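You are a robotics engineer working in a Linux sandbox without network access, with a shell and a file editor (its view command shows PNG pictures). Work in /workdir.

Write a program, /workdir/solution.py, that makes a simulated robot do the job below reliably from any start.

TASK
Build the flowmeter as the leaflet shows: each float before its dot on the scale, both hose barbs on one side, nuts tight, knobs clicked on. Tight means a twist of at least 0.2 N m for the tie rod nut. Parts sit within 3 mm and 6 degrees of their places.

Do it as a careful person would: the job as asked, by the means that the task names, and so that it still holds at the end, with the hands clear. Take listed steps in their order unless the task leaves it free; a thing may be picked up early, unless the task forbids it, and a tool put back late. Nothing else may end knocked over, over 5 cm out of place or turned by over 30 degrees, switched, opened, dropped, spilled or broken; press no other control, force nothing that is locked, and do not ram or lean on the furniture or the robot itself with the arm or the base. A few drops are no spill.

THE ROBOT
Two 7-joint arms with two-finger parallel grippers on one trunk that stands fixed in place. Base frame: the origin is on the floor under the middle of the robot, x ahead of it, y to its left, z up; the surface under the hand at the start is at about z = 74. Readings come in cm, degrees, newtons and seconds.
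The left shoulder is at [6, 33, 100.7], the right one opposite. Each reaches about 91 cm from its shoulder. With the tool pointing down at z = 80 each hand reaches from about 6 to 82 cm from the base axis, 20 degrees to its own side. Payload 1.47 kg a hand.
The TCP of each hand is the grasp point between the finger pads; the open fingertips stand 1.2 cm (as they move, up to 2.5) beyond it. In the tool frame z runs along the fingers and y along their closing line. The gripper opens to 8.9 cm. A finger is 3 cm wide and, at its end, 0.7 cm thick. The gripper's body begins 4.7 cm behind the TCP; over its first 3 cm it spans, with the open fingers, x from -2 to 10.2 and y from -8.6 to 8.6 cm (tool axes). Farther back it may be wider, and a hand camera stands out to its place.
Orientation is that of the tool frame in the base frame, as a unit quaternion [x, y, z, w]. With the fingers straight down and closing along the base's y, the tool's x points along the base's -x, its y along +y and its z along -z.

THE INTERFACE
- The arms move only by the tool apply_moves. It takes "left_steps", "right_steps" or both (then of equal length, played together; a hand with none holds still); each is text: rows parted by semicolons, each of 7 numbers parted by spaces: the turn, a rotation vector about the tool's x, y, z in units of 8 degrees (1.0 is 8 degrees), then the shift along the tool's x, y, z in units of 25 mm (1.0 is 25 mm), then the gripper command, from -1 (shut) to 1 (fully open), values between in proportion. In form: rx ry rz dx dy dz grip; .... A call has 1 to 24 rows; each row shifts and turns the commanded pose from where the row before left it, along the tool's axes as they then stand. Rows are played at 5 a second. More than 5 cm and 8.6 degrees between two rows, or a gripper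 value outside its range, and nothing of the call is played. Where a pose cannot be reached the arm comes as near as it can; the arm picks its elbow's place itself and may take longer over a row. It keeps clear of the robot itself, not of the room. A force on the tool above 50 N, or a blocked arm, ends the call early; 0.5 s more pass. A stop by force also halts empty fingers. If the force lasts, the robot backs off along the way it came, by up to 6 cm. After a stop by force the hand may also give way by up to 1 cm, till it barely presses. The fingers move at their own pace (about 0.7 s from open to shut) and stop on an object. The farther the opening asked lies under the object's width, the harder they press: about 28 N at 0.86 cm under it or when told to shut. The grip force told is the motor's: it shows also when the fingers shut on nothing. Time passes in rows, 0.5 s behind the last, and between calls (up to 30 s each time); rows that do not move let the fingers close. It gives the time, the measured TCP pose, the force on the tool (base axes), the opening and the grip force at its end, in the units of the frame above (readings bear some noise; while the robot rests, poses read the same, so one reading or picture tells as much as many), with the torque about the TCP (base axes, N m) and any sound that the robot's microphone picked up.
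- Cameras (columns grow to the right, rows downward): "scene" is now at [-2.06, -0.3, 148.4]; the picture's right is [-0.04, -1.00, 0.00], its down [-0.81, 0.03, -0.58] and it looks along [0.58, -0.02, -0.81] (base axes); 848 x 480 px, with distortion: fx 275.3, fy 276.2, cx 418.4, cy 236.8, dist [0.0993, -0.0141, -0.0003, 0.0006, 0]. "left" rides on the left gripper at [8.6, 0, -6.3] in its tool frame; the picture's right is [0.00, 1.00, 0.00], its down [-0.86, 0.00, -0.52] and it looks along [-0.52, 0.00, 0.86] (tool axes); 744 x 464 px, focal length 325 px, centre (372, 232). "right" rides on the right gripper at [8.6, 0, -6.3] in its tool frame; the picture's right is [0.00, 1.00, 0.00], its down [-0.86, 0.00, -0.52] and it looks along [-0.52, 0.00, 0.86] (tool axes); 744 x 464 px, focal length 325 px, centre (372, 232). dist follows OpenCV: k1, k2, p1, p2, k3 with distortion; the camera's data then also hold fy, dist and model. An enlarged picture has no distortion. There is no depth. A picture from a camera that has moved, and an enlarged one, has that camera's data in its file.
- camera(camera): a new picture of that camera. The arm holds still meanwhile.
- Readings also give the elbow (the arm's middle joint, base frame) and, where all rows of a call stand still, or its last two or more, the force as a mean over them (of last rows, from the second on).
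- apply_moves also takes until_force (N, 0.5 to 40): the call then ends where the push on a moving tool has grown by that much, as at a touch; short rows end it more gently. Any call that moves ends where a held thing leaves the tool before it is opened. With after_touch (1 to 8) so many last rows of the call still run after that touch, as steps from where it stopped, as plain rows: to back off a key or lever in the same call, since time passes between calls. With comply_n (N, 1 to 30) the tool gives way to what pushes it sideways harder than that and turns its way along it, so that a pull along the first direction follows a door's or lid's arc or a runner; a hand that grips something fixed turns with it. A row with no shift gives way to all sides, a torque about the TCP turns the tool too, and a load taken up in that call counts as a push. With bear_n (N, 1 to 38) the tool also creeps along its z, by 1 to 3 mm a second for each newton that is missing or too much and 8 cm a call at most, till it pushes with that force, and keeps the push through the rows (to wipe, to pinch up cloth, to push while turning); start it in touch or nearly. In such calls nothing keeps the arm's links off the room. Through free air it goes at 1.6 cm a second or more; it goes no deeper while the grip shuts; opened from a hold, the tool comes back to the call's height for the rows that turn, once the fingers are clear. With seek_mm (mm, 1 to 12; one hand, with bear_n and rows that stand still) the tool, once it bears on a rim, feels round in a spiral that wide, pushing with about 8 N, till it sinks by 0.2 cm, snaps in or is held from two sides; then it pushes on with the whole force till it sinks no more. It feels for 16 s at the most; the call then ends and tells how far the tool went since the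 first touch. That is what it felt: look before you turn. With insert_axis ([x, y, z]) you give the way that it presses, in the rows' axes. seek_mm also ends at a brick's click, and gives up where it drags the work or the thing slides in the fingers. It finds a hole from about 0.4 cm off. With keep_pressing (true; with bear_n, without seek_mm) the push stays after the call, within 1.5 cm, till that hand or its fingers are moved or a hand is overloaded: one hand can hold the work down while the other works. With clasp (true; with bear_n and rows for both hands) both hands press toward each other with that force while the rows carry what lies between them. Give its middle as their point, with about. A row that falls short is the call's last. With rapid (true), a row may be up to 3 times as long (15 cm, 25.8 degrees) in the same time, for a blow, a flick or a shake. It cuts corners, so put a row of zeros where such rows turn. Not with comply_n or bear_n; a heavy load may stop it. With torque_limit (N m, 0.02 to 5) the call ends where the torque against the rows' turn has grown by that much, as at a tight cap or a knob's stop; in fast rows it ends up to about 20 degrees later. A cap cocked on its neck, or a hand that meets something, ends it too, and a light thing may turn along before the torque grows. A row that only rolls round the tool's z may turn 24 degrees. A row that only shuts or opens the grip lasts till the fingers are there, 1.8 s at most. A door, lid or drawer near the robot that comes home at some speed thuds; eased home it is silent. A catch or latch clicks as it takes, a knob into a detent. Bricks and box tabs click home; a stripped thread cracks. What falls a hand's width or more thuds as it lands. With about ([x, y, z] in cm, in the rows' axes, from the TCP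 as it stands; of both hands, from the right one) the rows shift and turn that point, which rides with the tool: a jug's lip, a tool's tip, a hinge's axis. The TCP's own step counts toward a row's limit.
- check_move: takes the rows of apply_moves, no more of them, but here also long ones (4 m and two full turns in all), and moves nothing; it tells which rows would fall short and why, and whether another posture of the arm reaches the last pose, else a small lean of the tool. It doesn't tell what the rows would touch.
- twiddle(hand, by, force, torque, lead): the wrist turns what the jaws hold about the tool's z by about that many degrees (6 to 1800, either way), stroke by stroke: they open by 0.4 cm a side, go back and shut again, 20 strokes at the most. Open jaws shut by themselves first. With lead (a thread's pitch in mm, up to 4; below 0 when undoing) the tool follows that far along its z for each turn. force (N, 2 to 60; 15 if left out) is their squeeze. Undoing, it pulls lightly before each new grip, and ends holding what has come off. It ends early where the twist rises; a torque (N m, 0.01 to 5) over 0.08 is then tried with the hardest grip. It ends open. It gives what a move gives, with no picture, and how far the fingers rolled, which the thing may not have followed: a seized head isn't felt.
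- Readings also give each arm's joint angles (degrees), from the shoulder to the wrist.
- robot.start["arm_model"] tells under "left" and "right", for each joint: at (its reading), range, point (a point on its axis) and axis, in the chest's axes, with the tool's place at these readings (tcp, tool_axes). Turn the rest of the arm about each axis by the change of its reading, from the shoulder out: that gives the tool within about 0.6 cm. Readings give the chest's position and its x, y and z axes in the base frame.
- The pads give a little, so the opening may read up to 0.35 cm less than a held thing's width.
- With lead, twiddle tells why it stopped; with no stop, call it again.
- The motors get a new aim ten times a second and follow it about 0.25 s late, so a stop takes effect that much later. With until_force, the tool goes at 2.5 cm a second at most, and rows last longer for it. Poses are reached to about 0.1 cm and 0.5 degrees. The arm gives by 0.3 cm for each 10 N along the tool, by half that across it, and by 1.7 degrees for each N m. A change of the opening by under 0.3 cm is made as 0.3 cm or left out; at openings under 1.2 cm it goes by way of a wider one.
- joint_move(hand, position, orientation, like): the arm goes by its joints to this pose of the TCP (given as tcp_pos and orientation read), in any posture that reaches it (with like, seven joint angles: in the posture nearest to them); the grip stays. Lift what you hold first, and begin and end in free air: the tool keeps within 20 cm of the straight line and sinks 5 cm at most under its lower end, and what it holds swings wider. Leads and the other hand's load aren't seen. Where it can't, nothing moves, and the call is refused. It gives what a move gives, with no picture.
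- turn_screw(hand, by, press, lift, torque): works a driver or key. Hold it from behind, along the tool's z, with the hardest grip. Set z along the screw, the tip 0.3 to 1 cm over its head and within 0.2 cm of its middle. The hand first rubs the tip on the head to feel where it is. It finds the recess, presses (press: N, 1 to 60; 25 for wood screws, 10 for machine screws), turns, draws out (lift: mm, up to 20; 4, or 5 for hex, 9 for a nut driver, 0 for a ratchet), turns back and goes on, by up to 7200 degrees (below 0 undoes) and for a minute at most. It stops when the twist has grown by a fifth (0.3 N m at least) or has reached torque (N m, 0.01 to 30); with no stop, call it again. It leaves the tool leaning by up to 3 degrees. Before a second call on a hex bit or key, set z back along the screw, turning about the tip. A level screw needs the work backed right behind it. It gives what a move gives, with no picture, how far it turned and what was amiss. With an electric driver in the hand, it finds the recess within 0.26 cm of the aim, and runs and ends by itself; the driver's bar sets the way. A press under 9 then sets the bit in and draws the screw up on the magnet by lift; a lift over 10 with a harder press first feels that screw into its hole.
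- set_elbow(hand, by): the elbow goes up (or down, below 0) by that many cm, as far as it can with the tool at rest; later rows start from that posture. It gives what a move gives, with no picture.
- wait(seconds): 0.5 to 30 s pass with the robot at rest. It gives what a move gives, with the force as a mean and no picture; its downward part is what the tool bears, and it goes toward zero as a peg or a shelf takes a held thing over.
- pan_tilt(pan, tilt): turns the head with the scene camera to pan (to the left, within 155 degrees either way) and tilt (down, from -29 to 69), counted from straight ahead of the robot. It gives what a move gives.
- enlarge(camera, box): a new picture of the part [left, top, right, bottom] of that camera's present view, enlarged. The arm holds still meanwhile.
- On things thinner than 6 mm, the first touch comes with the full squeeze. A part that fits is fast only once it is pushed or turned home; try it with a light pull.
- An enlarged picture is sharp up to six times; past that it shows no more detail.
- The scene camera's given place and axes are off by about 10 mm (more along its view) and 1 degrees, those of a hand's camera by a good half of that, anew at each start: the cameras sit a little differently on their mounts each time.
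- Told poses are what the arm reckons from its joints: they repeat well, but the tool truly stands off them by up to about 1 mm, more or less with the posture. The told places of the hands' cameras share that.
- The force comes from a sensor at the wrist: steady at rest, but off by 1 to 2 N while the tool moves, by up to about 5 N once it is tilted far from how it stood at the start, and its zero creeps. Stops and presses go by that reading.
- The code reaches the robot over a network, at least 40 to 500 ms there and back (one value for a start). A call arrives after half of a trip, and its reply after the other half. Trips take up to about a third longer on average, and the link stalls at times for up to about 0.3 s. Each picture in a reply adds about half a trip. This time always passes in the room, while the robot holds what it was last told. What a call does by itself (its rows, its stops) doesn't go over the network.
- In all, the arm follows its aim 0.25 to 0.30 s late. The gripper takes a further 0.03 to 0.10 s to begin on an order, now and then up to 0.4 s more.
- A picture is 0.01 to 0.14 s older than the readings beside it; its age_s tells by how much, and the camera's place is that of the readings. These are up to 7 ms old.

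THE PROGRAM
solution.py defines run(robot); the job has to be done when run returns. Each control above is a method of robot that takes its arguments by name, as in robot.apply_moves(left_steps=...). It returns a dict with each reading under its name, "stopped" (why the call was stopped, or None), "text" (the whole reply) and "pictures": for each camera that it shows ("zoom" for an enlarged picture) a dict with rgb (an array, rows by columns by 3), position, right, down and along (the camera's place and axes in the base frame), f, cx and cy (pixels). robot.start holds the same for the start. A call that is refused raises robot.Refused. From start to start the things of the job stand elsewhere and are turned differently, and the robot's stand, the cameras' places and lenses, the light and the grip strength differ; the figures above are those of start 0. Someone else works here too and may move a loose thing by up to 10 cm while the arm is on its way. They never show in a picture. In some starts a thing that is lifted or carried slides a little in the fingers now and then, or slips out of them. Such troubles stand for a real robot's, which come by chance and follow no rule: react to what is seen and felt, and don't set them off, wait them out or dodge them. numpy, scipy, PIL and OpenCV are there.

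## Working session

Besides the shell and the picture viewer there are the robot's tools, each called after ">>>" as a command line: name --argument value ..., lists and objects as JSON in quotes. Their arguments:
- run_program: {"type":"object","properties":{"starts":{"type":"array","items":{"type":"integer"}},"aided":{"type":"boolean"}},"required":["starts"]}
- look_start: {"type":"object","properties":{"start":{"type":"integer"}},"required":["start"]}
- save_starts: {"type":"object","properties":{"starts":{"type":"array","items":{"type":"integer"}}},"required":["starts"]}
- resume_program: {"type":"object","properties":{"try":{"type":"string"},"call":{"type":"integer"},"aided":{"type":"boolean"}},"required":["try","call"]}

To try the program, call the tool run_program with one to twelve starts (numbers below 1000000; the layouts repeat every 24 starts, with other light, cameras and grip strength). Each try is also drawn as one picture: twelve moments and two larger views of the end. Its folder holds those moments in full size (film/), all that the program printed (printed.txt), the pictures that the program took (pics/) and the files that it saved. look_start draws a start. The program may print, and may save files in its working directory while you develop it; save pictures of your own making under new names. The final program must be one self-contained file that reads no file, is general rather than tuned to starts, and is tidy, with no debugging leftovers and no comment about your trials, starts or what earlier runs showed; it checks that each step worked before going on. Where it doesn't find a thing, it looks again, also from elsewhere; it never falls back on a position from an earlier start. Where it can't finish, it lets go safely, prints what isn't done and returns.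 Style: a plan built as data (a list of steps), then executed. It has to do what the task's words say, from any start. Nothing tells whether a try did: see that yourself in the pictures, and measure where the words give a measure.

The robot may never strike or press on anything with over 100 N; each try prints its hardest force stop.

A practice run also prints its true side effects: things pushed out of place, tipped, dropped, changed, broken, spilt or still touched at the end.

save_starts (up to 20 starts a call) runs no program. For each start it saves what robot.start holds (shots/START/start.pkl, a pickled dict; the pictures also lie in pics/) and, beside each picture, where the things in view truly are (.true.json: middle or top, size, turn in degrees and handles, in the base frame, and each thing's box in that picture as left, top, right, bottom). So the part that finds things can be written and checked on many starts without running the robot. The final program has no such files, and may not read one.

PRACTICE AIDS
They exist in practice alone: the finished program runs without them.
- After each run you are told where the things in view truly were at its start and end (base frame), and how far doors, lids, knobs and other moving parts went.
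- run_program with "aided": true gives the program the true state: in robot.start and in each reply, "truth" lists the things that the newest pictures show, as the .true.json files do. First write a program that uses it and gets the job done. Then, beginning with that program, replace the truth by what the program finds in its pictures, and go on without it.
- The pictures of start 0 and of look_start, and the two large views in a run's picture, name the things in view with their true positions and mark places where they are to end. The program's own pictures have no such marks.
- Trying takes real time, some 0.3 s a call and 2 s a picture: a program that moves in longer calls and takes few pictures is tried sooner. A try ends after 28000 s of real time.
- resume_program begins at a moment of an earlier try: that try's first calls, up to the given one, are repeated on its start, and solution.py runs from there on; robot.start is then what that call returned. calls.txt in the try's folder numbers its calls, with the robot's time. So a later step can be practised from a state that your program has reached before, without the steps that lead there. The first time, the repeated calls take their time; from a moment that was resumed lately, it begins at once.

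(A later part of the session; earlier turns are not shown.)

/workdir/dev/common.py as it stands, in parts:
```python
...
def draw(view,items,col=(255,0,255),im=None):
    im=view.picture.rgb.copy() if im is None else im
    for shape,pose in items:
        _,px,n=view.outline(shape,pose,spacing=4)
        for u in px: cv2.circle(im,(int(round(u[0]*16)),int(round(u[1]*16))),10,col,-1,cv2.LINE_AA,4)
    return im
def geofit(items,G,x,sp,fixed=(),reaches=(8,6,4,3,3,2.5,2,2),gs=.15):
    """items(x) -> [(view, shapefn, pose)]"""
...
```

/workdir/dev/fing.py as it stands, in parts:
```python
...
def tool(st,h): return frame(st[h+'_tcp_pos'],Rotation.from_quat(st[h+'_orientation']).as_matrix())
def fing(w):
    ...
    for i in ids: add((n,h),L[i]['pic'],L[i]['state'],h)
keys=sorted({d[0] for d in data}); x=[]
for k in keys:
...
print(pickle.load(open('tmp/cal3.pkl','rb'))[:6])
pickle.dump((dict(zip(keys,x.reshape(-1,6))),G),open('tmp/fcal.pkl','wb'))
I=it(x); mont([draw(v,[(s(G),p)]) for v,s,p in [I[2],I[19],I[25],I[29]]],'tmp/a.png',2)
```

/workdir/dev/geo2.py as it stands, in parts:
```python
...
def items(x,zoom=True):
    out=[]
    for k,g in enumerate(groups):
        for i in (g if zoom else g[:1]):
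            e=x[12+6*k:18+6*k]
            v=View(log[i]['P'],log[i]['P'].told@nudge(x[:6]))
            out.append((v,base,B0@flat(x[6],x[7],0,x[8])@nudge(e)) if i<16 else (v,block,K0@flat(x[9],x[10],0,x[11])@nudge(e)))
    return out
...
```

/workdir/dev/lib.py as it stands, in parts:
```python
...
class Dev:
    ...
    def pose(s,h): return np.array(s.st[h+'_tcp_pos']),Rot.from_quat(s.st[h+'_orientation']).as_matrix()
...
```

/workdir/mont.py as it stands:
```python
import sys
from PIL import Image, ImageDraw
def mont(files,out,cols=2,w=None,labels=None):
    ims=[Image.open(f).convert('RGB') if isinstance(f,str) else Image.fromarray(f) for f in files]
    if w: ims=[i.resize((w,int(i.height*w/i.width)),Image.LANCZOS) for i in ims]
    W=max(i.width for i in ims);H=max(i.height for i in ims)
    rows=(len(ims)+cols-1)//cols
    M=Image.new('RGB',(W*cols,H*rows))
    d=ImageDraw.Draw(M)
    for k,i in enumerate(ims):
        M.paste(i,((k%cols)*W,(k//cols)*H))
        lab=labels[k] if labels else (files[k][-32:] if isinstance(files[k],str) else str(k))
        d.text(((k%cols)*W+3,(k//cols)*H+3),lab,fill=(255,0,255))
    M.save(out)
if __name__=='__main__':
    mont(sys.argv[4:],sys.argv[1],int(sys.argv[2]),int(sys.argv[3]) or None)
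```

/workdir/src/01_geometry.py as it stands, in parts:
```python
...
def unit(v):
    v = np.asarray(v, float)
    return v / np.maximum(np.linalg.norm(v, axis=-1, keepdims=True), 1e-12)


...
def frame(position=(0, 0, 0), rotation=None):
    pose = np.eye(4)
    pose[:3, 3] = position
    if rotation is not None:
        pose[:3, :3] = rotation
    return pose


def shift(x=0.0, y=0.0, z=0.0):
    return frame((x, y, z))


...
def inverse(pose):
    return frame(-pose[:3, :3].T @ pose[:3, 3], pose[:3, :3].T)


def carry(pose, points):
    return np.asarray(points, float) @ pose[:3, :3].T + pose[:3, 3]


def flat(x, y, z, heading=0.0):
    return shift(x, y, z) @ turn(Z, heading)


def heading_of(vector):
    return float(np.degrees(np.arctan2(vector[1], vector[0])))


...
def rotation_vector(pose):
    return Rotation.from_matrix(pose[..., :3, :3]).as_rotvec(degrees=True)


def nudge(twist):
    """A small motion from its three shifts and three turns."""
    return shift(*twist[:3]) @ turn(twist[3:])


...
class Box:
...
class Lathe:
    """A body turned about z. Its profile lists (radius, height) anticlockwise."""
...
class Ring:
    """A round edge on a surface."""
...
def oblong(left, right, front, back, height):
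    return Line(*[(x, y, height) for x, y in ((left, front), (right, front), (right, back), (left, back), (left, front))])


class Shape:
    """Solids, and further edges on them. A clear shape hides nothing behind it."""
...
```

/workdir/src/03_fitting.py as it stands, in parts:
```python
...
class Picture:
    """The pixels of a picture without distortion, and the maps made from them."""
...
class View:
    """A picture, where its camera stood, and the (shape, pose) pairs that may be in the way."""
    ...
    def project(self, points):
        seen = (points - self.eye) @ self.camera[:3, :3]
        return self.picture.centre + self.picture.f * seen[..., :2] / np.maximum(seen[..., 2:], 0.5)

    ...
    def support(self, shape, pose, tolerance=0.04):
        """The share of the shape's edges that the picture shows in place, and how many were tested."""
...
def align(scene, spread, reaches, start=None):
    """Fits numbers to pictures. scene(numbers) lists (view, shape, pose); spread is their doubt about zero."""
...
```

View /workdir/tmp/a.png

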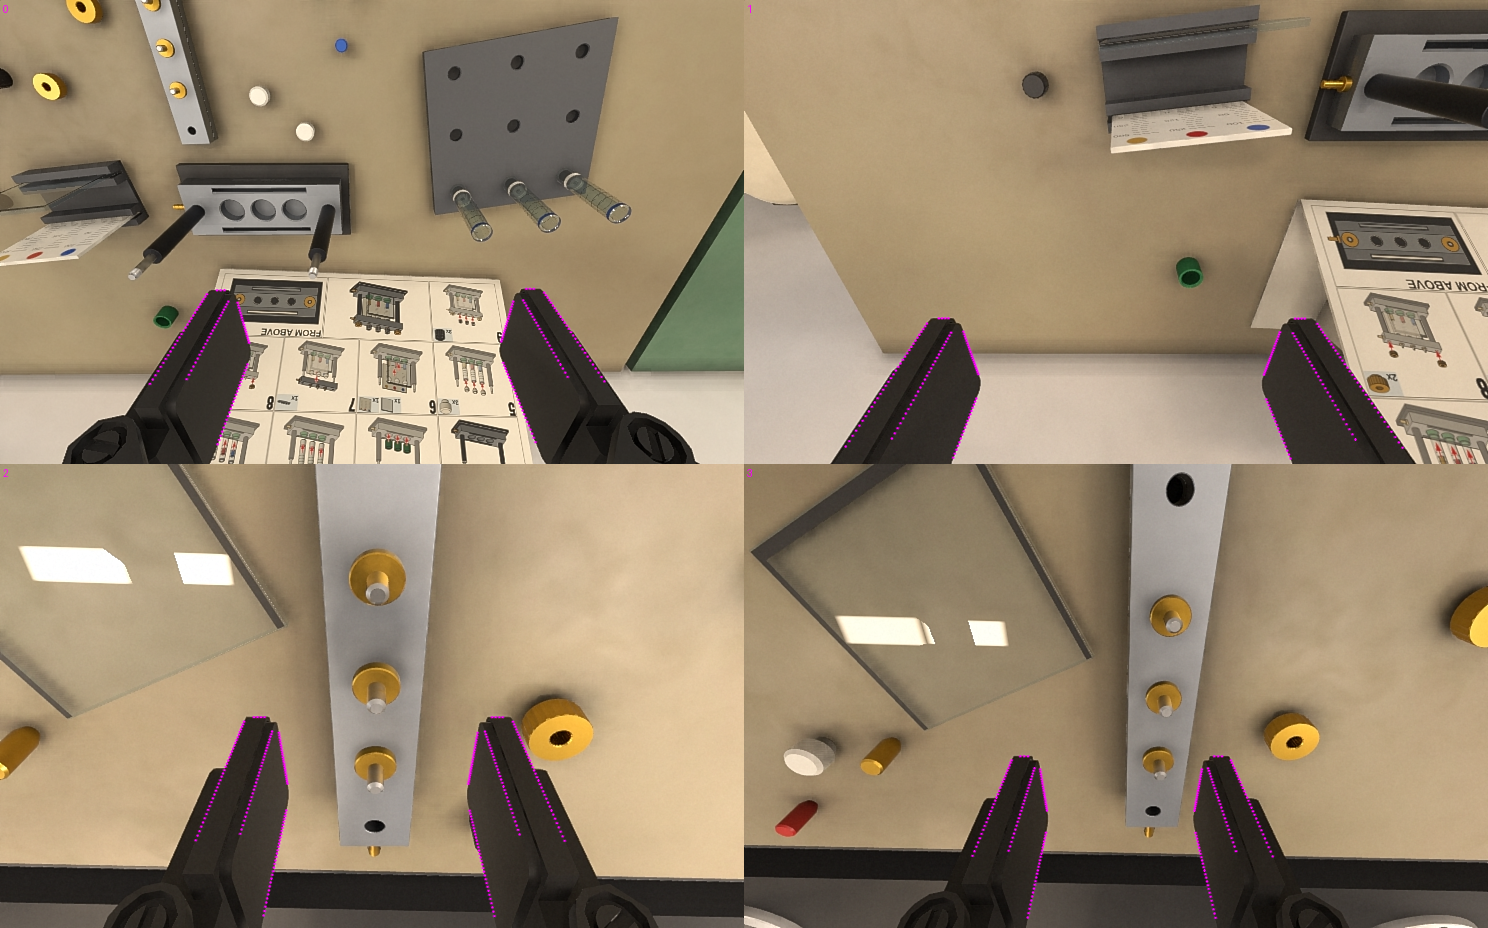

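```bash
cd /workdir && cat > dev/fing3.py <<'E'
exec(open('/workdir/dev/fing.py').read().split("G=dict")[0])
for n in (3,0,1):
  S=pickle.load(open(f'shots/{n}/start.pkl','rb'))
  for h in('left','right'):
    p=S['pictures'][h]; print({k:v for k,v in p.items() if k!='rgb'}); print(S[h+'_tcp_pos'],S[h+'_orientation'])
L=pickle.load(open('runs/011_start3/log.pkl','rb'))+pickle.load(open('runs/010_start3/log.pkl','rb'))
for l in L:
    if l['cam']=='right':
        T=tool(l['state'],'right'); P=Picture(l['pic']); E=inverse(T)@P.told
        print(l['name'],T[:3,3],round(heading_of(-T[:3,0])),E[:3,3],rotation_vector(E), T[:3,:3]@(E[:3,3]-[8.6,0,-6.3]))
E
python dev/fing3.py
```

```text
{'position': array([ 35.06,  15.09, 112.87]), 'right': array([-0.001,  1.   , -0.001]), 'down': array([0.855, 0.002, 0.518]), 'along': array([ 0.518, -0.   , -0.855]), 'f': 325.4, 'cx': 372.0, 'cy': 232.0, 'age_s': 0.105}
[43.71, 15.12, 106.61] [0.0, 1.0, 0.0, 0.0]
{'position': array([ 49.6 , -26.19, 106.18]), 'right': array([-0.001,  1.   , -0.001]), 'down': array([0.855, 0.001, 0.519]), 'along': array([ 0.519, -0.001, -0.855]), 'f': 325.4, 'cx': 372.0, 'cy': 232.0, 'age_s': 0.1}
[58.25, -26.12, 99.88] [0.0, 1.0, -0.001, 0.001]
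{'position': array([ 28.54,  12.53, 113.47]), 'right': array([-0.   ,  1.   , -0.001]), 'down': array([0.856, 0.001, 0.517]), 'along': array([ 0.517, -0.   , -0.856]), 'f': 325.4, 'cx': 372.0, 'cy': 232.0, 'age_s': 0.112}
[37.1, 12.51, 107.2] [-0.001, 1.0, 0.0, 0.0]
{'position': array([ 34.74, -16.3 , 111.94]), 'right': array([ 0.   ,  1.   , -0.001]), 'down': array([0.856, 0.001, 0.518]), 'along': array([ 0.518, -0.001, -0.856]), 'f': 325.4, 'cx': 372.0, 'cy': 232.0, 'age_s': 0.111}
[43.33, -16.34, 105.61] [0.0, 1.0, 0.0, 0.001]
{'position': array([ 34.17,  17.47, 108.54]), 'right': array([ 0.001,  1.   , -0.   ]), 'down': array([ 0.856, -0.   ,  0.517]), 'along': array([ 0.517, -0.   , -0.856]), 'f': 325.4, 'cx': 372.0, 'cy': 232.0, 'age_s': 0.094}
[42.81, 17.53, 102.26] [0.001, 1.0, 0.001, 0.0]
{'position': array([ 32.96, -20.55, 110.27]), 'right': array([ 0.003,  1.   , -0.   ]), 'down': array([ 0.855, -0.002,  0.519]), 'along': array([ 0.519, -0.002, -0.855]), 'f': 325.4, 'cx': 372.0, 'cy': 232.0, 'age_s': 0.088}
[41.58, -20.49, 103.91] [0.002, 1.0, 0.0, 0.001]
plate [56.15  1.82 91.19] 90 [ 8.663 -0.    -6.358] [-24.183 -24.443  87.529] [ 0.001 -0.064  0.057]
guard [ 50.08 -21.79 103.86] 96 [ 8.682 -0.141 -6.421] [-24.455 -24.411  87.454] [ 0.148 -0.068  0.122]
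guard [50.93  1.8  89.6 ] 90 [ 8.705 -0.006 -6.342] [-24.326 -24.367  87.493] [ 0.007 -0.106  0.041]
guard [50.97  1.79 90.61] 90 [ 8.696 -0.026 -6.312] [-24.349 -24.367  87.48 ] [ 0.027 -0.096  0.011]
None [35.94 -3.08 84.01] -178 [ 8.598  0.108 -6.287] [-24.29  -24.345  87.594] [ 0.001 -0.108 -0.013]
block0 [36.3  -5.1  82.02] -178 [ 8.609  0.049 -6.326] [-24.438 -24.331  87.584] [ 0.011 -0.049  0.026]
block0 [36.3  -5.09 82.03] -178 [ 8.609  0.059 -6.326] [-24.434 -24.331  87.585] [ 0.011 -0.059  0.026]
block [ 36.3   -5.02 101.93] -178 [ 8.608  0.05  -6.344] [-24.41  -24.286  87.632] [ 0.01  -0.05   0.044]
block [53.66  1.8  93.66] -90 [ 8.551 -0.041 -6.292] [-24.477 -24.351  87.532] [-0.041 -0.049 -0.008]
block [53.71  1.85 92.17] -90 [ 8.54  -0.039 -6.29 ] [-24.564 -24.394  87.612] [-0.039 -0.06  -0.01 ]
knob [ 26.   -11.17 100.  ] 180 [ 8.603  0.028 -6.323] [-24.404 -24.296  87.469] [ 0.003 -0.028  0.023]
knob [53.74  1.82 93.97] -180 [ 8.6   0.05 -6.29] [-24.348 -24.374  87.507] [ 0.   -0.05 -0.01]
knob [53.9   1.82 92.25] -180 [ 8.631  0.042 -6.301] [-24.46  -24.306  87.622] [ 0.031 -0.042  0.001]
knob [53.7   1.82 93.26] -180 [ 8.635  0.057 -6.355] [-24.291 -24.35   87.59 ] [ 0.035 -0.057  0.054]
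knob [53.58  1.94 93.72] -180 [ 8.615  0.087 -6.315] [-24.382 -24.374  87.562] [ 0.015 -0.087  0.014]
nut [ 32.93 -12.72  99.95] 180 [ 8.613  0.103 -6.402] [-24.272 -24.169  87.672] [ 0.013 -0.103  0.102]
nut [53.68 -6.18 93.47] -180 [ 8.588  0.038 -6.328] [-24.421 -24.372  87.554] [-0.012 -0.038  0.029]
nut [53.68 -6.18 93.3 ] -180 [ 8.593  0.06  -6.303] [-24.316 -24.376  87.509] [-0.007 -0.06   0.003]
nut [53.68 -6.22 92.9 ] 59 [ 8.662 -0.034 -6.359] [-24.338 -24.449  87.528] [-0.001 -0.07   0.06 ]
nut [53.71 -6.25 96.02] 59 [ 8.683 -0.036 -6.298] [-24.354 -24.491  87.528] [-0.011 -0.09  -0.   ]
stand [ 49.28 -21.37  96.28] -180 [ 8.579  0.05  -6.358] [-24.202 -24.072  87.668] [-0.046 -0.05   0.04 ]
stand [ 53.24 -24.28  96.38] 96 [ 8.629  0.018 -6.298] [-24.316 -24.292  87.428] [-0.015 -0.031  0.003]
stand [ 54.4  -34.26  96.03] 96 [ 8.588 -0.01  -6.339] [-24.396 -24.231  87.51 ] [ 0.01  -0.004  0.04 ]
stand [ 60.71 -25.89  95.86] 150 [ 8.503  0.077 -6.452] [-24.169 -24.267  87.6  ] [-0.097 -0.033  0.167]
plate [ 55.79 -21.19 103.96] 96 [ 8.688  0.006 -6.301] [-24.291 -24.469  87.572] [ 0.003 -0.088  0.001]
plate [56.35  1.9  89.64] 90 [ 8.7   -0.007 -6.29 ] [-24.33  -24.45   87.544] [ 0.006 -0.1   -0.01 ]
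plate [56.37  1.87 91.79] 90 [ 8.662  0.044 -6.283] [-24.363 -24.347  87.565] [-0.045 -0.062 -0.017]
guard [ 50.06 -21.77 103.97] 96 [ 8.661 -0.048 -6.337] [-24.299 -24.487  87.482] [ 0.054 -0.056  0.037]
guard [50.96  1.85 90.57] 90 [ 8.689 -0.017 -6.318] [-24.365 -24.304  87.524] [ 0.017 -0.089  0.018]
block [ 36.16  -5.01 102.06] -178 [ 8.65   0.049 -6.298] [-24.644 -24.35   87.56 ] [ 0.052 -0.047 -0.001]
block [53.74  1.8  93.66] -90 [ 8.581 -0.021 -6.333] [-24.503 -24.39   87.638] [-0.021 -0.019  0.032]
block [53.67  1.85 92.81] -90 [ 8.54  0.02 -6.28] [-24.418 -24.445  87.633] [ 0.02 -0.06 -0.02]
nut [ 32.94 -12.62  99.98] -180 [ 8.636 -0.007 -6.376] [-24.463 -24.403  87.561] [0.035 0.007 0.076]
nut [53.64 -6.   93.39] -180 [ 8.588  0.115 -6.318] [-24.419 -24.411  87.504] [-0.012 -0.115  0.019]
nut [53.64 -6.19 93.15] -180 [ 8.608  0.058 -6.318] [-24.434 -24.403  87.562] [ 0.008 -0.058  0.019]
nut [53.69 -6.22 92.91] 180 [ 8.613  0.024 -6.293] [-24.398 -24.285  87.462] [ 0.013 -0.024 -0.007]
nut [53.74 -6.21 92.67] 179 [ 8.619  0.052 -6.357] [-24.408 -24.3    87.569] [ 0.018 -0.052  0.057]
nut [53.64 -6.21 92.33] 179 [ 8.619  0.071 -6.326] [-24.345 -24.393  87.548] [ 0.018 -0.071  0.026]
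nut [53.69 -6.21 95.37] 179 [ 8.609  0.061 -6.286] [-24.339 -24.373  87.544] [ 0.008 -0.061 -0.014]
knob [ 26.01 -11.08  99.98] -180 [ 8.63   0.069 -6.35 ] [-24.414 -24.337  87.624] [ 0.03  -0.069  0.05 ]
knob [53.7   1.88 93.82] -180 [ 8.62   0.086 -6.351] [-24.504 -24.265  87.588] [ 0.02  -0.087  0.05 ]
knob [53.84  2.05 91.23] -180 [ 8.623  0.121 -6.285] [-24.293 -24.458  87.613] [ 0.023 -0.121 -0.016]
knob [53.66  1.82 95.96] -180 [ 8.61   0.012 -6.32 ] [-24.493 -24.28   87.599] [ 0.01  -0.012  0.02 ]
```

```bash
cd /workdir
sed -n 1,40p dev/geo2.py; cat > dev/fing4.py <<'E'
exec(open('/workdir/dev/fing.py').read().split("keys=sorted")[0])
MOUNT=frame((8.6,0,-6.3),np.column_stack([Y,unit([-.856,0,-.517]),unit([-.517,0,.856])]))
keys=sorted({d[0] for d in data}); cal,G=pickle.load(open('tmp/fcal.pkl','rb')); x=[]
for k in keys:
    _,P,T,w=[d for d in data if d[0]==k][0]
    f=fit([View(P,MOUNT)],fing(w)(G),np.eye(4),[1.2,1.2,1.5,0,0,0],pivot=MOUNT)
    E=inverse(MOUNT)@inverse(f.pose)@MOUNT; x+=list(E[:3,3])+[0,0,0]
it=lambda x:[(View(P,MOUNT@nudge(x[6*keys.index(k):][:6])),fing(w),np.eye(4)) for k,P,T,w in data]
G,x=geofit(it,G,x,[.7,.7,.7,1,1,1]*len(keys),reaches=(6,4,3,3,2,2))
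for k,r in zip(keys,x.reshape(-1,6)): print(k,r)
print(x.reshape(-1,6).mean(0),x.reshape(-1,6).std(0))
pickle.dump((dict(zip(keys,x.reshape(-1,6))),G),open('tmp/fcal.pkl','wb'))
for k,P,T,w in data:
    if k not in((3,'right'),(3,'left'),(0,'left')): continue
    x0=x.reshape(-1,6)[keys.index(k)]
    y=align(lambda x:[(View(P,MOUNT@nudge(x)),fing(w)(G),np.eye(4))],[.7,.7,1,1,1,1],(4,3,2,2),x0)
    print(k,w,round(P.f),y-x0)
E
python dev/fing4.py
```

```text
exec(open('/workdir/dev/common.py').read())
from scipy.optimize import least_squares
log=pickle.load(open('runs/007_start3/log.pkl','rb'))
for e in log: e['P']=Picture(e['pic'])
def base(g):
    top=g['top']
    return Shape([Box((-g['fl'],g['fl']),(-g['fw'],g['fw']),(0,g['fh'])),Box((-g['ml'],g['ml']),(-g['mw'],g['mw']),(g['fh'],top))]+
     [Lathe([(0,top),(g['rr'],top),(g['rr'],g['sh']),(g['tr'],g['sh']),(g['tr'],g['rt']-g['rc']),(g['tr2'],g['rt']),(0,g['rt'])],shift(s*g['rod'])) for s in(-1,1)],
     [Ring(g['pr'],shift(s*g['pitch'],0,top)) for s in(-1,0,1)]+[Ring(g['pr2'],shift(s*g['pitch'],0,top-g['pc'])) for s in(-1,0,1)]+
     [Oblong(g['sl'],g['sw'],shift(0,s*g['sv'],top)) for s in(-1,1)])
GB=dict(top=3.401,fl=10.5,fw=5,fh=.8,ml=9.5,mw=3.4,rr=.9,sh=13.1,tr=.4,rt=16.5,rc=.15,tr2=.25,rod=8,pr=1.57,pitch=3.8,pr2=1.43,pc=.12,sl=5.62,sw=.39,sv=2.7)
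def block(g):
    top=g['btop']
    return Shape([Box((-g['bl'],g['bl']),(-g['bw'],g['bw']),(0,top))]+[Lathe([(0,top),(g['br'],top),(g['br'],g['bh']),(g['sr'],g['bh']),(g['sr'],g['st']-.12),(g['sr2'],g['st']),(0,g['st'])],shift(s*g['bp'])) for s in(-1,0,1)],[Ring(g['hr'],shift(s*g['hp'],0,top)) for s in(-1,1)])
GK=dict(btop=2.2,bl=9.5,bw=1.6,br=.8,bh=2.6,sr=.3,st=3.8,sr2=.18,bp=3.8,hr=.45,hp=8)
G={**GB,**GK}
B0=flat(53.6,1.8,74,-90);K0=flat(36.3,-5.05,74,-178)
ib=[0,1,2,3,4,5,6,7,14,15];ik=[16,17,18,19,20]
def view(i,c): return View(log[i]['P'],log[i]['P'].told@nudge(c))

groups=[[0,1],[2,3],[4,5],[6,7],[14,15],[16],[17],[18],[19],[20]]
def items(x,zoom=True):
    out=[]
    for k,g in enumerate(groups):
        for i in (g if zoom else g[:1]):
            e=x[12+6*k:18+6*k]
            v=View(log[i]['P'],log[i]['P'].told@nudge(x[:6]))
            out.append((v,base,B0@flat(x[6],x[7],0,x[8])@nudge(e)) if i<16 else (v,block,K0@flat(x[9],x[10],0,x[11])@nudge(e)))
    return out
sp=[1,1,1,1,1,1,1,1,2,1,1,2]+[.05,.05,.05,.1,.1,.1]*10
x=np.zeros(72); x[:12]=[-0.118,0.466,-0.059,0.441,0.246,0.463,0.046,0.057,-0.145,0.022,0.073,-0.616]
G,x=geofit(lambda x:items(x,False),G,x,sp,fixed=list(G),reaches=(8,6,4,3))
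G,x=geofit(items,G,x,sp,fixed=['rod','pitch','hp','bp'],reaches=(5,4,3,3,2.5,2))
print(x[:12]);print(x[12:].reshape(-1,6))
S=items(x)
print([round(v.support(s(G),p)[0],2) for v,s,p in S])
mont([draw(S[i][0],[(S[i][1](G),S[i][2])]) for i in (3,4,8,11)],'tmp/a.png',2)
pickle.dump(x,open('tmp/cal3.pkl','wb'))
{'L': 5.412, 'c': 0.919, 'y0': 0.001, 'k': -0.002, 'a': 1.574, 't': 0.699, 'd': 0.231, 'b': 1.457, 'e': 0.203} med 0.19636835157871246
(0, 'left') [ 0.069  0.227 -0.    -0.166  0.569 -0.253]
(0, 'right') [ 0.09  -0.199 -0.421  0.024 -0.195  0.255]
(1, 'left') [ 0.031 -0.067  0.428  0.073  0.081 -0.048]
(1, 'right') [-0.152 -0.846  0.154  0.108 -0.206 -0.486]
(2, 'left') [-0.465  0.201 -0.192  0.156 -0.325  0.277]
(2, 'right') [-0.088 -0.383  0.741  0.087  0.241  0.105]
(3, 'left') [-0.18   0.643 -0.328  0.591  0.372  0.124]
(3, 'right') [-0.086 -0.016  1.066 -0.007 -0.317  0.031]
(4, 'left') [ 0.081 -0.091 -0.126 -0.104 -0.362  0.088]
(4, 'right') [ 0.303 -0.026 -0.204  0.209  0.065  0.26 ]
(5, 'left') [ 0.284 -0.366  0.84   0.197 -0.523 -0.344]
(5, 'right') [ 0.144  0.25  -1.144 -0.201  0.169 -0.22 ]
(6, 'left') [-0.237  0.288 -0.527 -0.002 -0.017  0.088]
(6, 'right') [ 0.046  0.267 -0.288 -0.073  0.165 -0.751]
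(7, 'left') [-0.011  0.317 -0.014  0.108  0.483  0.247]
(7, 'right') [ 0.165  0.128  0.072  0.305 -0.122  0.485]
[-0.     0.02   0.004  0.082  0.005 -0.009] [0.191 0.343 0.539 0.188 0.309 0.314]
(0, 'left') 8.87 325 [ 0.007 -0.001  0.004 -0.012 -0.027  0.018]
(3, 'left') 8.88 325 [ 0.029 -0.073  0.034 -0.417 -0.072  0.074]
(3, 'right') 8.88 325 [-0.016 -0.014  0.001 -0.123  0.105 -0.02 ]
(0, 'left') 8.87 325 [ 0.012 -0.008  0.006 -0.048 -0.055  0.03 ]
(0, 'left') 4.03 325 [ 0.011  0.009 -0.021  0.035 -0.062 -0.021]
(0, 'left') 2.03 325 [ 0.005  0.019 -0.025  0.066 -0.025 -0.009]
(3, 'left') 3.47 799 [ 0.007 -0.07   0.131 -0.407 -0.02   0.046]
(3, 'left') 3.47 799 [ 0.001 -0.024 -0.006 -0.112 -0.002  0.03 ]
(3, 'left') 2.16 799 [ 0.007 -0.037  0.051 -0.206 -0.025  0.032]
(3, 'left') 2.97 799 [ 0.003 -0.017 -0.001 -0.071 -0.013  0.023]
(3, 'right') 4.0 400 [-0.008  0.014 -0.018  0.096  0.074  0.042]
(3, 'right') 3.84 1118 [-0.002 -0.026 -0.025 -0.134 -0.026 -0.009]
(3, 'right') 3.8 1118 [-0.001 -0.004  0.046 -0.061 -0.025  0.006]
(3, 'right') 3.8 931 [-0.     0.002  0.047 -0.015 -0.019  0.023]
(3, 'right') 2.99 931 [-0.004  0.012  0.011  0.054 -0.001  0.012]
(3, 'right') 4.99 325 [-0.011  0.013 -0.001  0.089  0.09  -0.012]
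(3, 'right') 4.99 400 [-0.009 -0.001  0.002  0.003  0.052 -0.017]
(3, 'right') 2.97 931 [-0.004  0.012 -0.044  0.098 -0.005  0.014]
(3, 'right') 3.84 931 [ 0.    -0.001 -0.005 -0.012 -0.006  0.022]
```

```bash
cd /workdir && python - <<'E'
import json
t=json.load(open('shots/3/pics/000_scene.true.json'))
seen=set()
for x in (t['things'] if isinstance(t,dict) else t):
    if x['name'] not in seen: seen.add(x['name']); print({k:v for k,v in x.items() if k!='box'})
import glob
for f in glob.glob('shots/*/pics/*.true.json')+glob.glob('runs/*/pics/*.true.json'):
    t=json.load(open(f))
    for x in (t['things'] if isinstance(t,dict) else t):
        if x['name'] not in seen: seen.add(x['name']); print(f,{k:v for k,v in x.items() if k!='box'})
E
cat > dev/geo4.py <<'E'
exec(open('/workdir/dev/common.py').read())
MOUNT=frame((8.6,0,-6.3),np.column_stack([Y,unit([-.856,0,-.517]),unit([-.517,0,.856])]))
def tool(st,h): return frame(st[h+'_tcp_pos'],Rotation.from_quat(st[h+'_orientation']).as_matrix())
CAL=pickle.load(open('tmp/fcal.pkl','rb'))[0]; CAL[3,'left']=np.array([-.176,.62,-.31,.47,.36,.15])
_l={}
def V(run,i,n=3):
    if run not in _l: _l[run]=pickle.load(open(glob.glob(f'runs/{run:03d}_start*/log.pkl')[0],'rb'))
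    e=_l[run][i]
    if 'P' not in e: e['P']=Picture(e['pic'])
    v=View(e['P'],e['P'].told@nudge(CAL[n,e['cam']])); v.tool=e['P'].told@inverse(MOUNT); v.w=e['state'][e['cam']+'_width']; return v
def multi(vs,sf,G,pose,fixed=(),pv=(.07,.07,.07,.1,.1,.1),sp=(1,1,.01,.01,.01,2),reaches=(8,6,4,3,3,2.5,2),gs=.15):
    it=lambda x:[(v,sf,(pose[k] if isinstance(pose,list) else pose)@nudge(x[:6])@nudge(x[6+6*k:12+6*k])) for k,v in enumerate(vs)]
    G,x=geofit(it,G,np.zeros(6+6*len(vs)),list(sp)+list(pv)*len(vs),fixed,reaches,gs)
    print(x[:6],'views',np.abs(x[6:].reshape(-1,6)).max(0),[round(v.support(s(G),p)[0],2) for v,s,p in it(x)])
    return G,[draw(v,[(s(G),p)]) for v,s,p in it(x)]
E
cat > dev/geo5.py <<'E'
exec(open('/workdir/dev/geo4.py').read())
def base(g):
    top=g['top']
    return Shape([Box((-g['fl'],g['fl']),(-g['fw'],g['fw']),(0,g['fh'])),Box((-g['ml'],g['ml']),(-g['mw'],g['mw']),(g['fh'],top))]+
     [Lathe([(0,top),(g['rr'],top),(g['rr'],g['sh']),(g['tr'],g['sh']),(g['tr'],g['rt']-g['rc']),(g['tr2'],g['rt']),(0,g['rt'])],shift(s*g['rod'])) for s in(-1,1)],
     [Ring(g['pr'],shift(s*g['pitch'],0,top)) for s in(-1,0,1)]+[Ring(g['pr2'],shift(s*g['pitch'],0,top-g['pc'])) for s in(-1,0,1)]+
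     [oblong(-g['sl'],g['sl'],s*g['sv']-g['sw'],s*g['sv']+g['sw'],top) for s in(-1,1)])
GB=dict(top=3.65,fl=10.5,fw=5,fh=1.1,ml=9.5,mw=3.4,rr=.9,sh=13.3,tr=.4,rt=16.5,rc=.17,tr2=.3,rod=8,pr=1.56,pitch=3.8,pr2=1.41,pc=.15,sl=5.6,sw=.385,sv=2.7)
def block(g):
    top=g['btop']
    return Shape([Box((-g['bl'],g['bl']),(-g['bw'],g['bw']),(0,top))]+[Lathe([(0,top),(g['br'],top),(g['br'],g['bh']),(g['sr'],g['bh']),(g['sr'],g['st']-.12),(g['sr2'],g['st']),(0,g['st'])],shift(s*g['bp'])) for s in(-1,0,1)],[Ring(g['hr'],shift(s*g['hp'],0,top)) for s in(-1,1)])
GK=dict(btop=2.4,bl=9.5,bw=1.6,br=.8,bh=2.8,sr=.3,st=3.8,sr2=.19,bp=3.8,hr=.45,hp=8)
G,a=multi([V(7,i) for i in (0,1,2,3,4,5,6,7,14,15)],base,GB,flat(53.63,1.8,74,-90),['rod','pitch'])
G,b=multi([V(7,i) for i in (16,17,18,19,20)],block,GK,flat(36.3,-5.05,74,-178),['hp','bp'])
mont([a[3],a[4],a[8],b[1]],'tmp/a.png',2)
E
python dev/geo5.py
```

```text
{'name': 'flowmeter base', 'centre': [53.6, 1.3, 82.2], 'size': [22.0, 10.0, 16.5], 'yaw': -90.0, 'tilt': 0, 'foot_top_z': [74.0, 90.5]}
{'name': 'seal cup', 'centre': [25.0, 11.7, 75.1], 'size': [2.8, 2.8, 2.3], 'yaw': -153.0, 'tilt': 0, 'foot_top_z': [74.0, 76.3]}
{'name': 'flow tube', 'centre': [49.9, 38.9, 80.7], 'size': [2.0, 2.0, 10.5], 'yaw': -81.0, 'tilt': 0, 'foot_top_z': [75.5, 86.0]}
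{'name': 'blue float', 'centre': [36.0, 12.1, 75.1], 'size': [1.2, 1.2, 2.2], 'yaw': 35.0, 'tilt': 0, 'foot_top_z': [74.0, 76.2]}
{'name': 'float stop', 'centre': [40.8, 3.0, 74.9], 'size': [2.0, 2.0, 1.8], 'yaw': 118.0, 'tilt': 0, 'foot_top_z': [74.0, 75.8]}
{'name': 'red float', 'centre': [25.3, 17.9, 75.1], 'size': [1.2, 1.2, 2.2], 'yaw': -150.0, 'tilt': 0, 'foot_top_z': [74.0, 76.2]}
{'name': 'gold float', 'centre': [31.0, 10.4, 75.1], 'size': [1.2, 1.2, 2.2], 'yaw': -89.0, 'tilt': 0, 'foot_top_z': [74.0, 76.2]}
{'name': 'scale plate', 'centre': [55.8, -21.2, 79.9], 'size': [11.0, 0.4, 10.6], 'yaw': -84.0, 'tilt': 0, 'foot_top_z': [74.6, 85.2]}
{'name': 'tube guard', 'centre': [50.2, -21.8, 79.9], 'size': [11.0, 0.4, 10.6], 'yaw': -84.0, 'tilt': 0, 'foot_top_z': [74.6, 85.2]}
{'name': 'valve block', 'centre': [35.3, -5.1, 75.9], 'size': [21.0, 3.2, 3.8], 'yaw': -178.0, 'tilt': 0, 'foot_top_z': [74.0, 77.8]}
shots/20/pics/000_scene.true.json {'name': 'tie rod nut', 'centre': [40.8, -41.4, 74.7], 'size': [2.6, 2.6, 1.4], 'yaw': -154.0, 'tilt': 0, 'foot_top_z': [74.0, 75.4]}
{'top': 3.663, 'fl': 10.482, 'fw': 4.973, 'fh': 1.187, 'ml': 9.507, 'mw': 3.405, 'rr': 0.886, 'sh': 13.322, 'tr': 0.404, 'rt': 16.575, 'rc': 0.321, 'tr2': 0.298, 'rod': 8.0, 'pr': 1.56, 'pitch': 3.8, 'pr2': 1.412, 'pc': 0.159, 'sl': 5.592, 'sw': 0.385, 'sv': 2.699} med 0.14735464751720428
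[0.029 0.002 0.003 0.002 0.    0.189] views [0.035 0.032 0.068 0.062 0.073 0.031] [0.96, 0.98, 0.96, 0.98, 0.97, 0.99, 0.96, 0.98, 0.87, 0.92]
{'btop': 2.444, 'bl': 9.472, 'bw': 1.581, 'br': 0.8, 'bh': 2.894, 'sr': 0.293, 'st': 3.86, 'sr2': 0.192, 'bp': 3.8, 'hr': 0.445, 'hp': 8.0} med 0.19683751463890076
[ 0.036  0.07  -0.    -0.    -0.    -0.276] views [0.018 0.015 0.013 0.02  0.01  0.014] [0.95, 0.98, 0.98, 0.95, 0.95]
```

View /workdir/tmp/a.png

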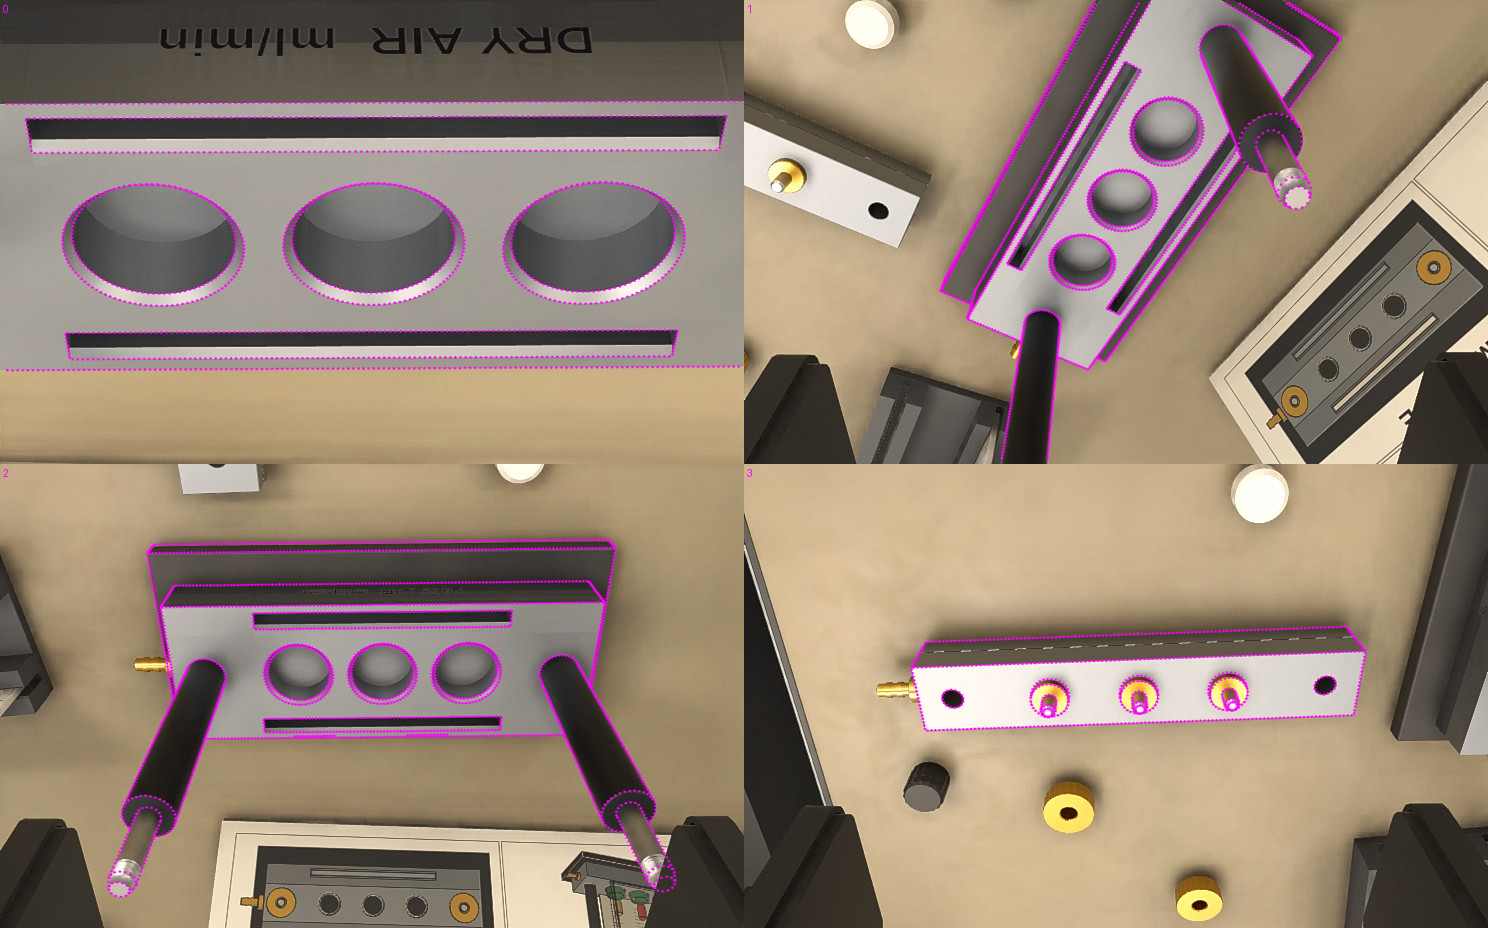

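```bash
cd /workdir && cat >> dev/geo4.py <<'E'
for k in CAL: CAL[k]=CAL[k]+[0,-.031,.051,0,0,0]
E
cat > dev/geo6.py <<'E'
exec(open('/workdir/dev/geo4.py').read())
out=[]
def stand(g):
    return Shape([Box((-g['l'],g['l']),(-g['w'],g['w']),(0,g['f']))]+[Box((-g['l'],g['l']),(s*g[a],s*g[b]),(g['f'],g['h'])) for s in(-1,1) for a,b in(('y1','y2'),('y3','w'))])
S0=flat(53.0,-21.5,74,-84)
vs=[V(10,i) for i in range(4)]
plate=Shape([Box((-5.5,5.5),(-.2,.2),(0,10.6))])
for v in vs: v.screens=[(plate,S0@shift(0,2.8,.6))]
G,a=multi(vs,stand,dict(l=6.,w=4.,f=.6,h=2.,y1=1.6,y2=2.55,y3=3.05),S0,reaches=(20,14,10,8,6,4,3,2),gs=.5); out+=a
def rack(g):
    return Shape([Box((-g['l'],g['l']),(-g['w'],g['w']),(0,g['h']))],[Ring(g['r'],shift(i*g['p'],j*g['p'],g['h'])) for i in(-1,0,1) for j in(-1,0)])
R0=flat(50.9,32.4,74,-81)@shift(0,-6.5)
vs=[V(7,i) for i in (27,28,29)]
S=pickle.load(open('shots/3/start.pkl','rb')); P=Picture(S['pictures']['left']); vs.append(View(P,P.told@nudge(CAL[3,'left'])))
G,a=multi(vs,rack,dict(l=9.5,w=9.5,h=1.5,r=.6,p=6.5),R0,reaches=(20,14,10,8,6,4,3,2),gs=.5); out+=[a[0],a[3]]
mont(out,'tmp/a.png',2)
E
python dev/geo6.py
```

```text
{'l': 6.132, 'w': 4.012, 'f': 0.001, 'h': 2.375, 'y1': 1.6, 'y2': 2.554, 'y3': 3.143} med 0.2638140022754669
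[ 0.035  0.047 -0.     0.    -0.     0.046] views [0.028 0.076 0.035 0.029 0.027 0.038] [0.77, 0.79, 0.8, 0.86]
{'l': 9.512, 'w': 10.057, 'h': 1.494, 'r': 0.635, 'p': 6.43} med 0.20475973933935165
[ 0.039 -0.577 -0.     0.    -0.     0.272] views [0.025 0.029 0.032 0.021 0.017 0.01 ] [0.94, 0.88, 0.88, 0.77]
```

View /workdir/tmp/a.png

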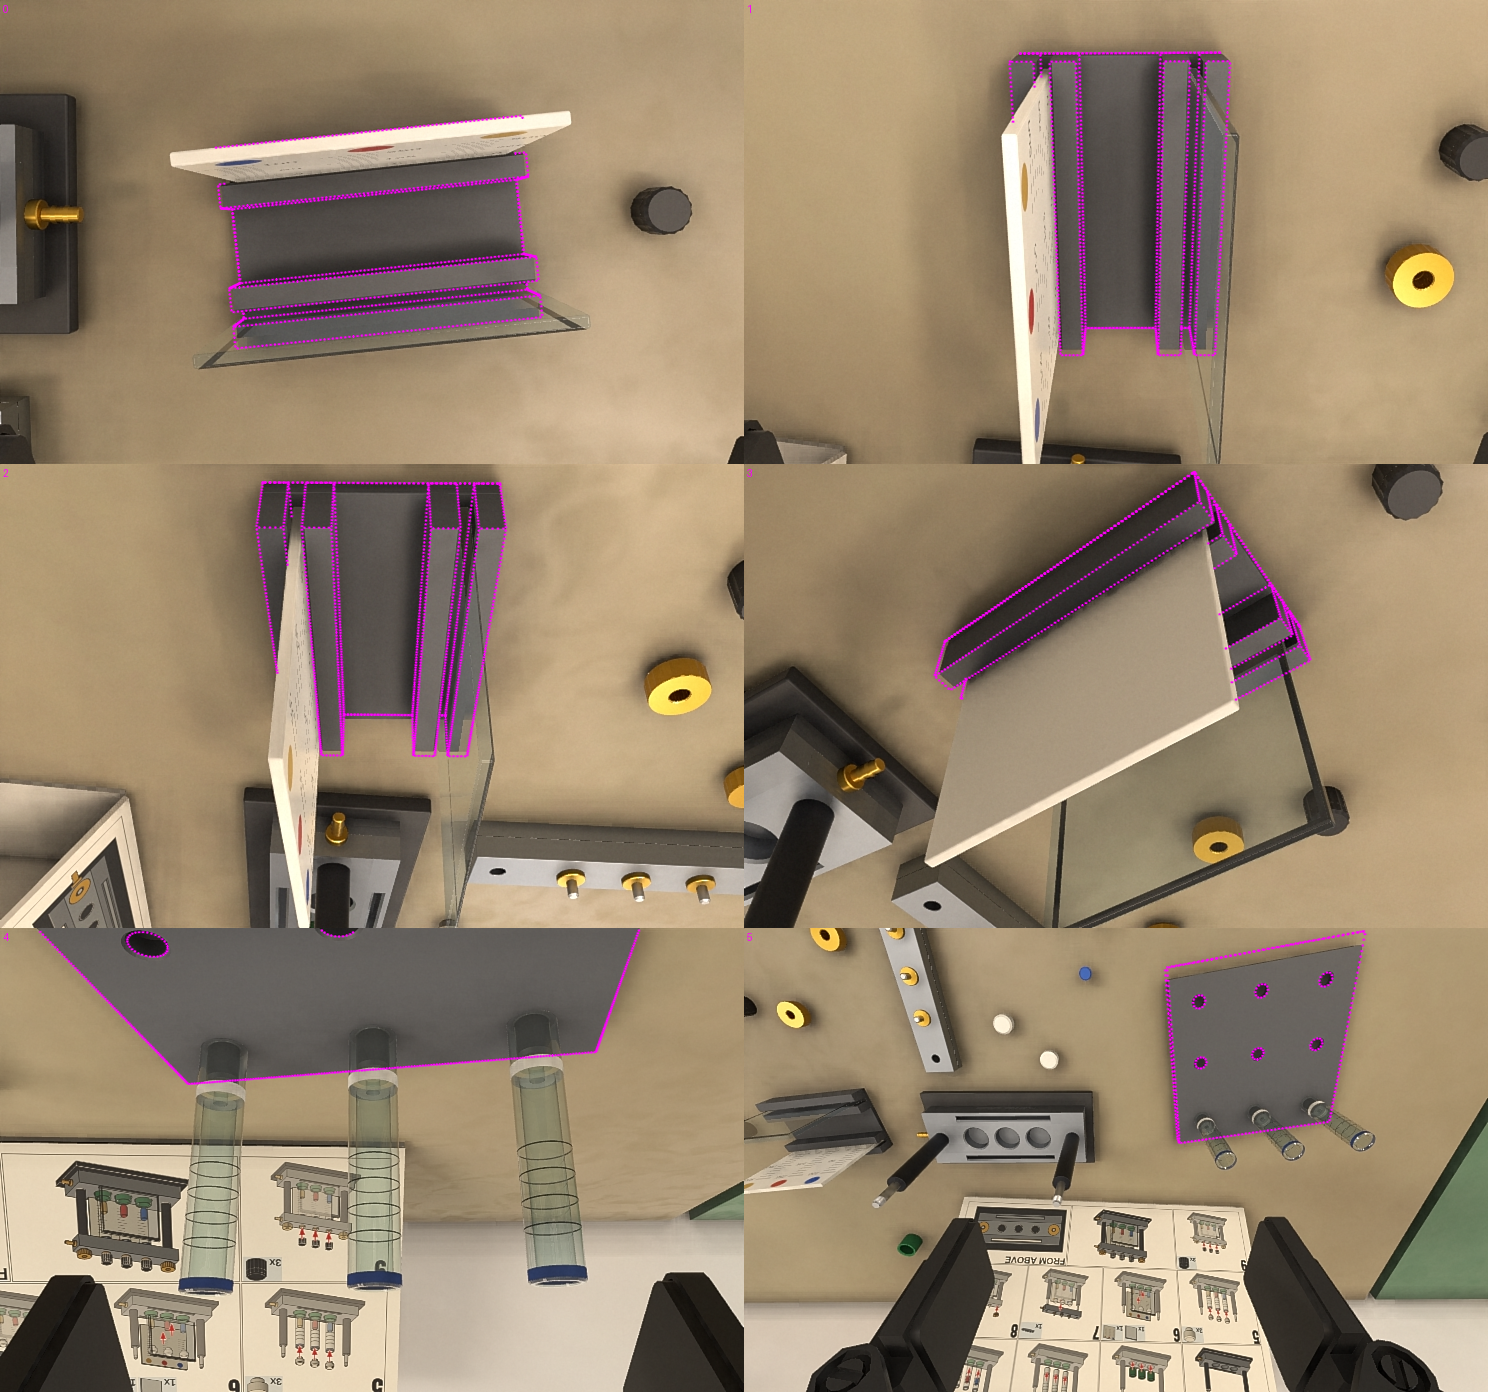

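```bash
cd /workdir && cat > dev/geo7.py <<'E'
exec(open('/workdir/dev/geo4.py').read())
out=[]
def do(vs,sf,G,poses,fixed=(),h=200,rng=(.6,.6,0,0,0,0),reaches=(10,8,6,4,3,3,2),pv=(.3,.3,.03,.05,.05,.01)):
    ps=[fit([v],sf(G),p,rng).pose for v,p in zip(vs,poses)]
    G,ims=multi(vs,sf,G,ps,fixed,pv=pv,sp=[1e-3]*6,reaches=reaches)
    for v,p,im in zip(vs,ps,ims):
        u=v.project(carry(p,sf(G).middle)); out.append(cv2.resize(cv2.getRectSubPix(im,(2*h,2*h),(float(u[0]),float(u[1]))),(380,380)))
do([V(7,21),V(7,22)],lambda g:Shape([Lathe([(0,0),(g['r0'],0),(g['r1'],g['h0']),(g['r1'],g['h1']),(g['r2'],g['h1']),(g['r2'],g['h2']),(g['r3'],g['h3']),(0,g['h3'])])]),dict(r0=.5,r1=.66,h0=.12,h1=.7,r2=1,h2=1.6,r3=.8,h3=1.8),[shift(40.8,3,74)]*2)
do([V(7,23),V(7,24)],lambda g:Shape([Lathe([(0,0),(g['r0'],0),(g['r1'],g['h0']),(g['r1'],g['h1']),(g['r2'],g['h2']),(0,g['h2'])])]),dict(r0=.36,r1=.6,h0=.45,h1=2.1,r2=.5,h2=2.2),[shift(36,12.1,74)]*2)
do([V(7,25),V(7,26)],lambda g:Shape([Lathe([(g['r0'],0),(g['r1']-g['c'],0),(g['r1'],g['c']),(g['r1'],g['h']),(g['r2'],g['h']),(g['r3'],g['h2']),(g['r3'],g['h3']),(g['r0'],g['h3'])])]),dict(r0=.4,r1=1.39,c=.1,h=2.3,r2=1.19,r3=1.04,h2=2.15,h3=.4),[shift(25,11.7,74)]*2)
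vs=[V(10,12),V(10,15),V(10,18),V(11,15)]
do(vs,lambda g:Shape([Lathe([(g['r0'],0),(g['r1'],0),(g['r1'],g['h']),(g['r2'],g['h']),(g['r0'],g['h']-.08)])]),dict(r0=.42,r2=.5,r1=1.28,h=1.4),[shift(*(vs[0].tool[:3,3]-[0,0,2.73])),shift(53.68,-6.2,90.2),shift(53.68,-6.2,89.7),shift(*(vs[3].tool[:3,3]-[0,0,2.81]))],rng=(.4,.4,.4,0,0,0),pv=(.3,.3,.1,.5,.5,.01))
vs=[V(10,19),V(10,20),V(11,10),V(11,14)]
do(vs,lambda g:Shape([Lathe([(0,0),(g['r1'],0),(g['r1'],g['h']),(g['r2'],g['h2']),(0,g['h2'])])]),dict(r1=.99,h=1.75,r2=.85,h2=1.9),[shift(*(v.tool[:3,3]-[0,0,3.02])) for v in vs[:3]]+[shift(53.68,1.8,89.9)],rng=(.4,.4,.3,0,0,0),pv=(.3,.3,.1,.5,.5,.01))
tube=lambda g:Shape([Lathe([(0,0),(g['r'],0),(g['r'],10.5),(0,10.5)])],[Ring(g['rb'],shift(z=g[k])) for k in('b0','b1','w0','w1','l1','l2','l3','l4','l5')],clear=True)
do([V(7,27),V(7,28),V(7,29)],tube,dict(r=.99,rb=1.,b0=9.9,b1=10.3,w0=2.1,w1=2.5,l1=5.2,l2=6.1,l3=7.,l4=7.9,l5=8.8),[shift(50.9,32.4,75.5)]*3,h=170,reaches=(8,6,4,3,3,2))
mont(out,'tmp/a.png',5)
E
python dev/geo7.py
```

```text
{'r0': 0.23, 'r1': 0.66, 'h0': 0.23, 'h1': 0.817, 'r2': 0.996, 'h2': 1.714, 'r3': 0.797, 'h3': 1.916} med 0.08827043324708939
[-0.  0.  0. -0. -0.  0.] views [0.128 0.237 0.007 0.006 0.003 0.   ] [0.96, 0.94]
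{'r0': 0.358, 'r1': 0.6, 'h0': 0.437, 'h1': 2.14, 'r2': 0.5, 'h2': 2.245} med 0.10509438440203667
[-0.  0. -0. -0. -0. -0.] views [0.031 0.051 0.002 0.001 0.002 0.   ] [0.94, 0.97]
{'r0': 0.396, 'r1': 1.381, 'c': 0.001, 'h': 2.3, 'r2': 1.178, 'r3': 1.035, 'h2': 2.163, 'h3': 0.405} med 0.09947414696216583
[-0.  0. -0. -0. -0.  0.] views [0.008 0.013 0.012 0.009 0.012 0.   ] [0.97, 0.99]
{'r0': 0.478, 'r2': 0.49, 'r1': 1.298, 'h': 1.351} med 0.40586673095822334
[-0. -0. -0.  0. -0.  0.] views [0.089 0.01  0.075 0.431 0.454 0.   ] [0.74, 0.72, 0.72, 0.75]
{'r1': 1.007, 'h': 1.583, 'r2': 0.879, 'h2': 1.74} med 0.41190747171640396
[-0.  0.  0. -0. -0.  0.] views [0.298 0.008 0.103 0.414 0.43  0.   ] [0.96, 0.92, 0.97, 0.94]
{'r': 0.983, 'rb': 0.994, 'b0': 10.102, 'b1': 10.49, 'w0': 2.154, 'w1': 2.664, 'l1': 5.539, 'l2': 6.173, 'l3': 7.183, 'l4': 8.009, 'l5': 8.973} med 0.5029783177888021
[-0.  0. -0. -0. -0. -0.] views [0.296 0.092 0.016 0.003 0.002 0.   ] [0.77, 0.77, 0.78]
```

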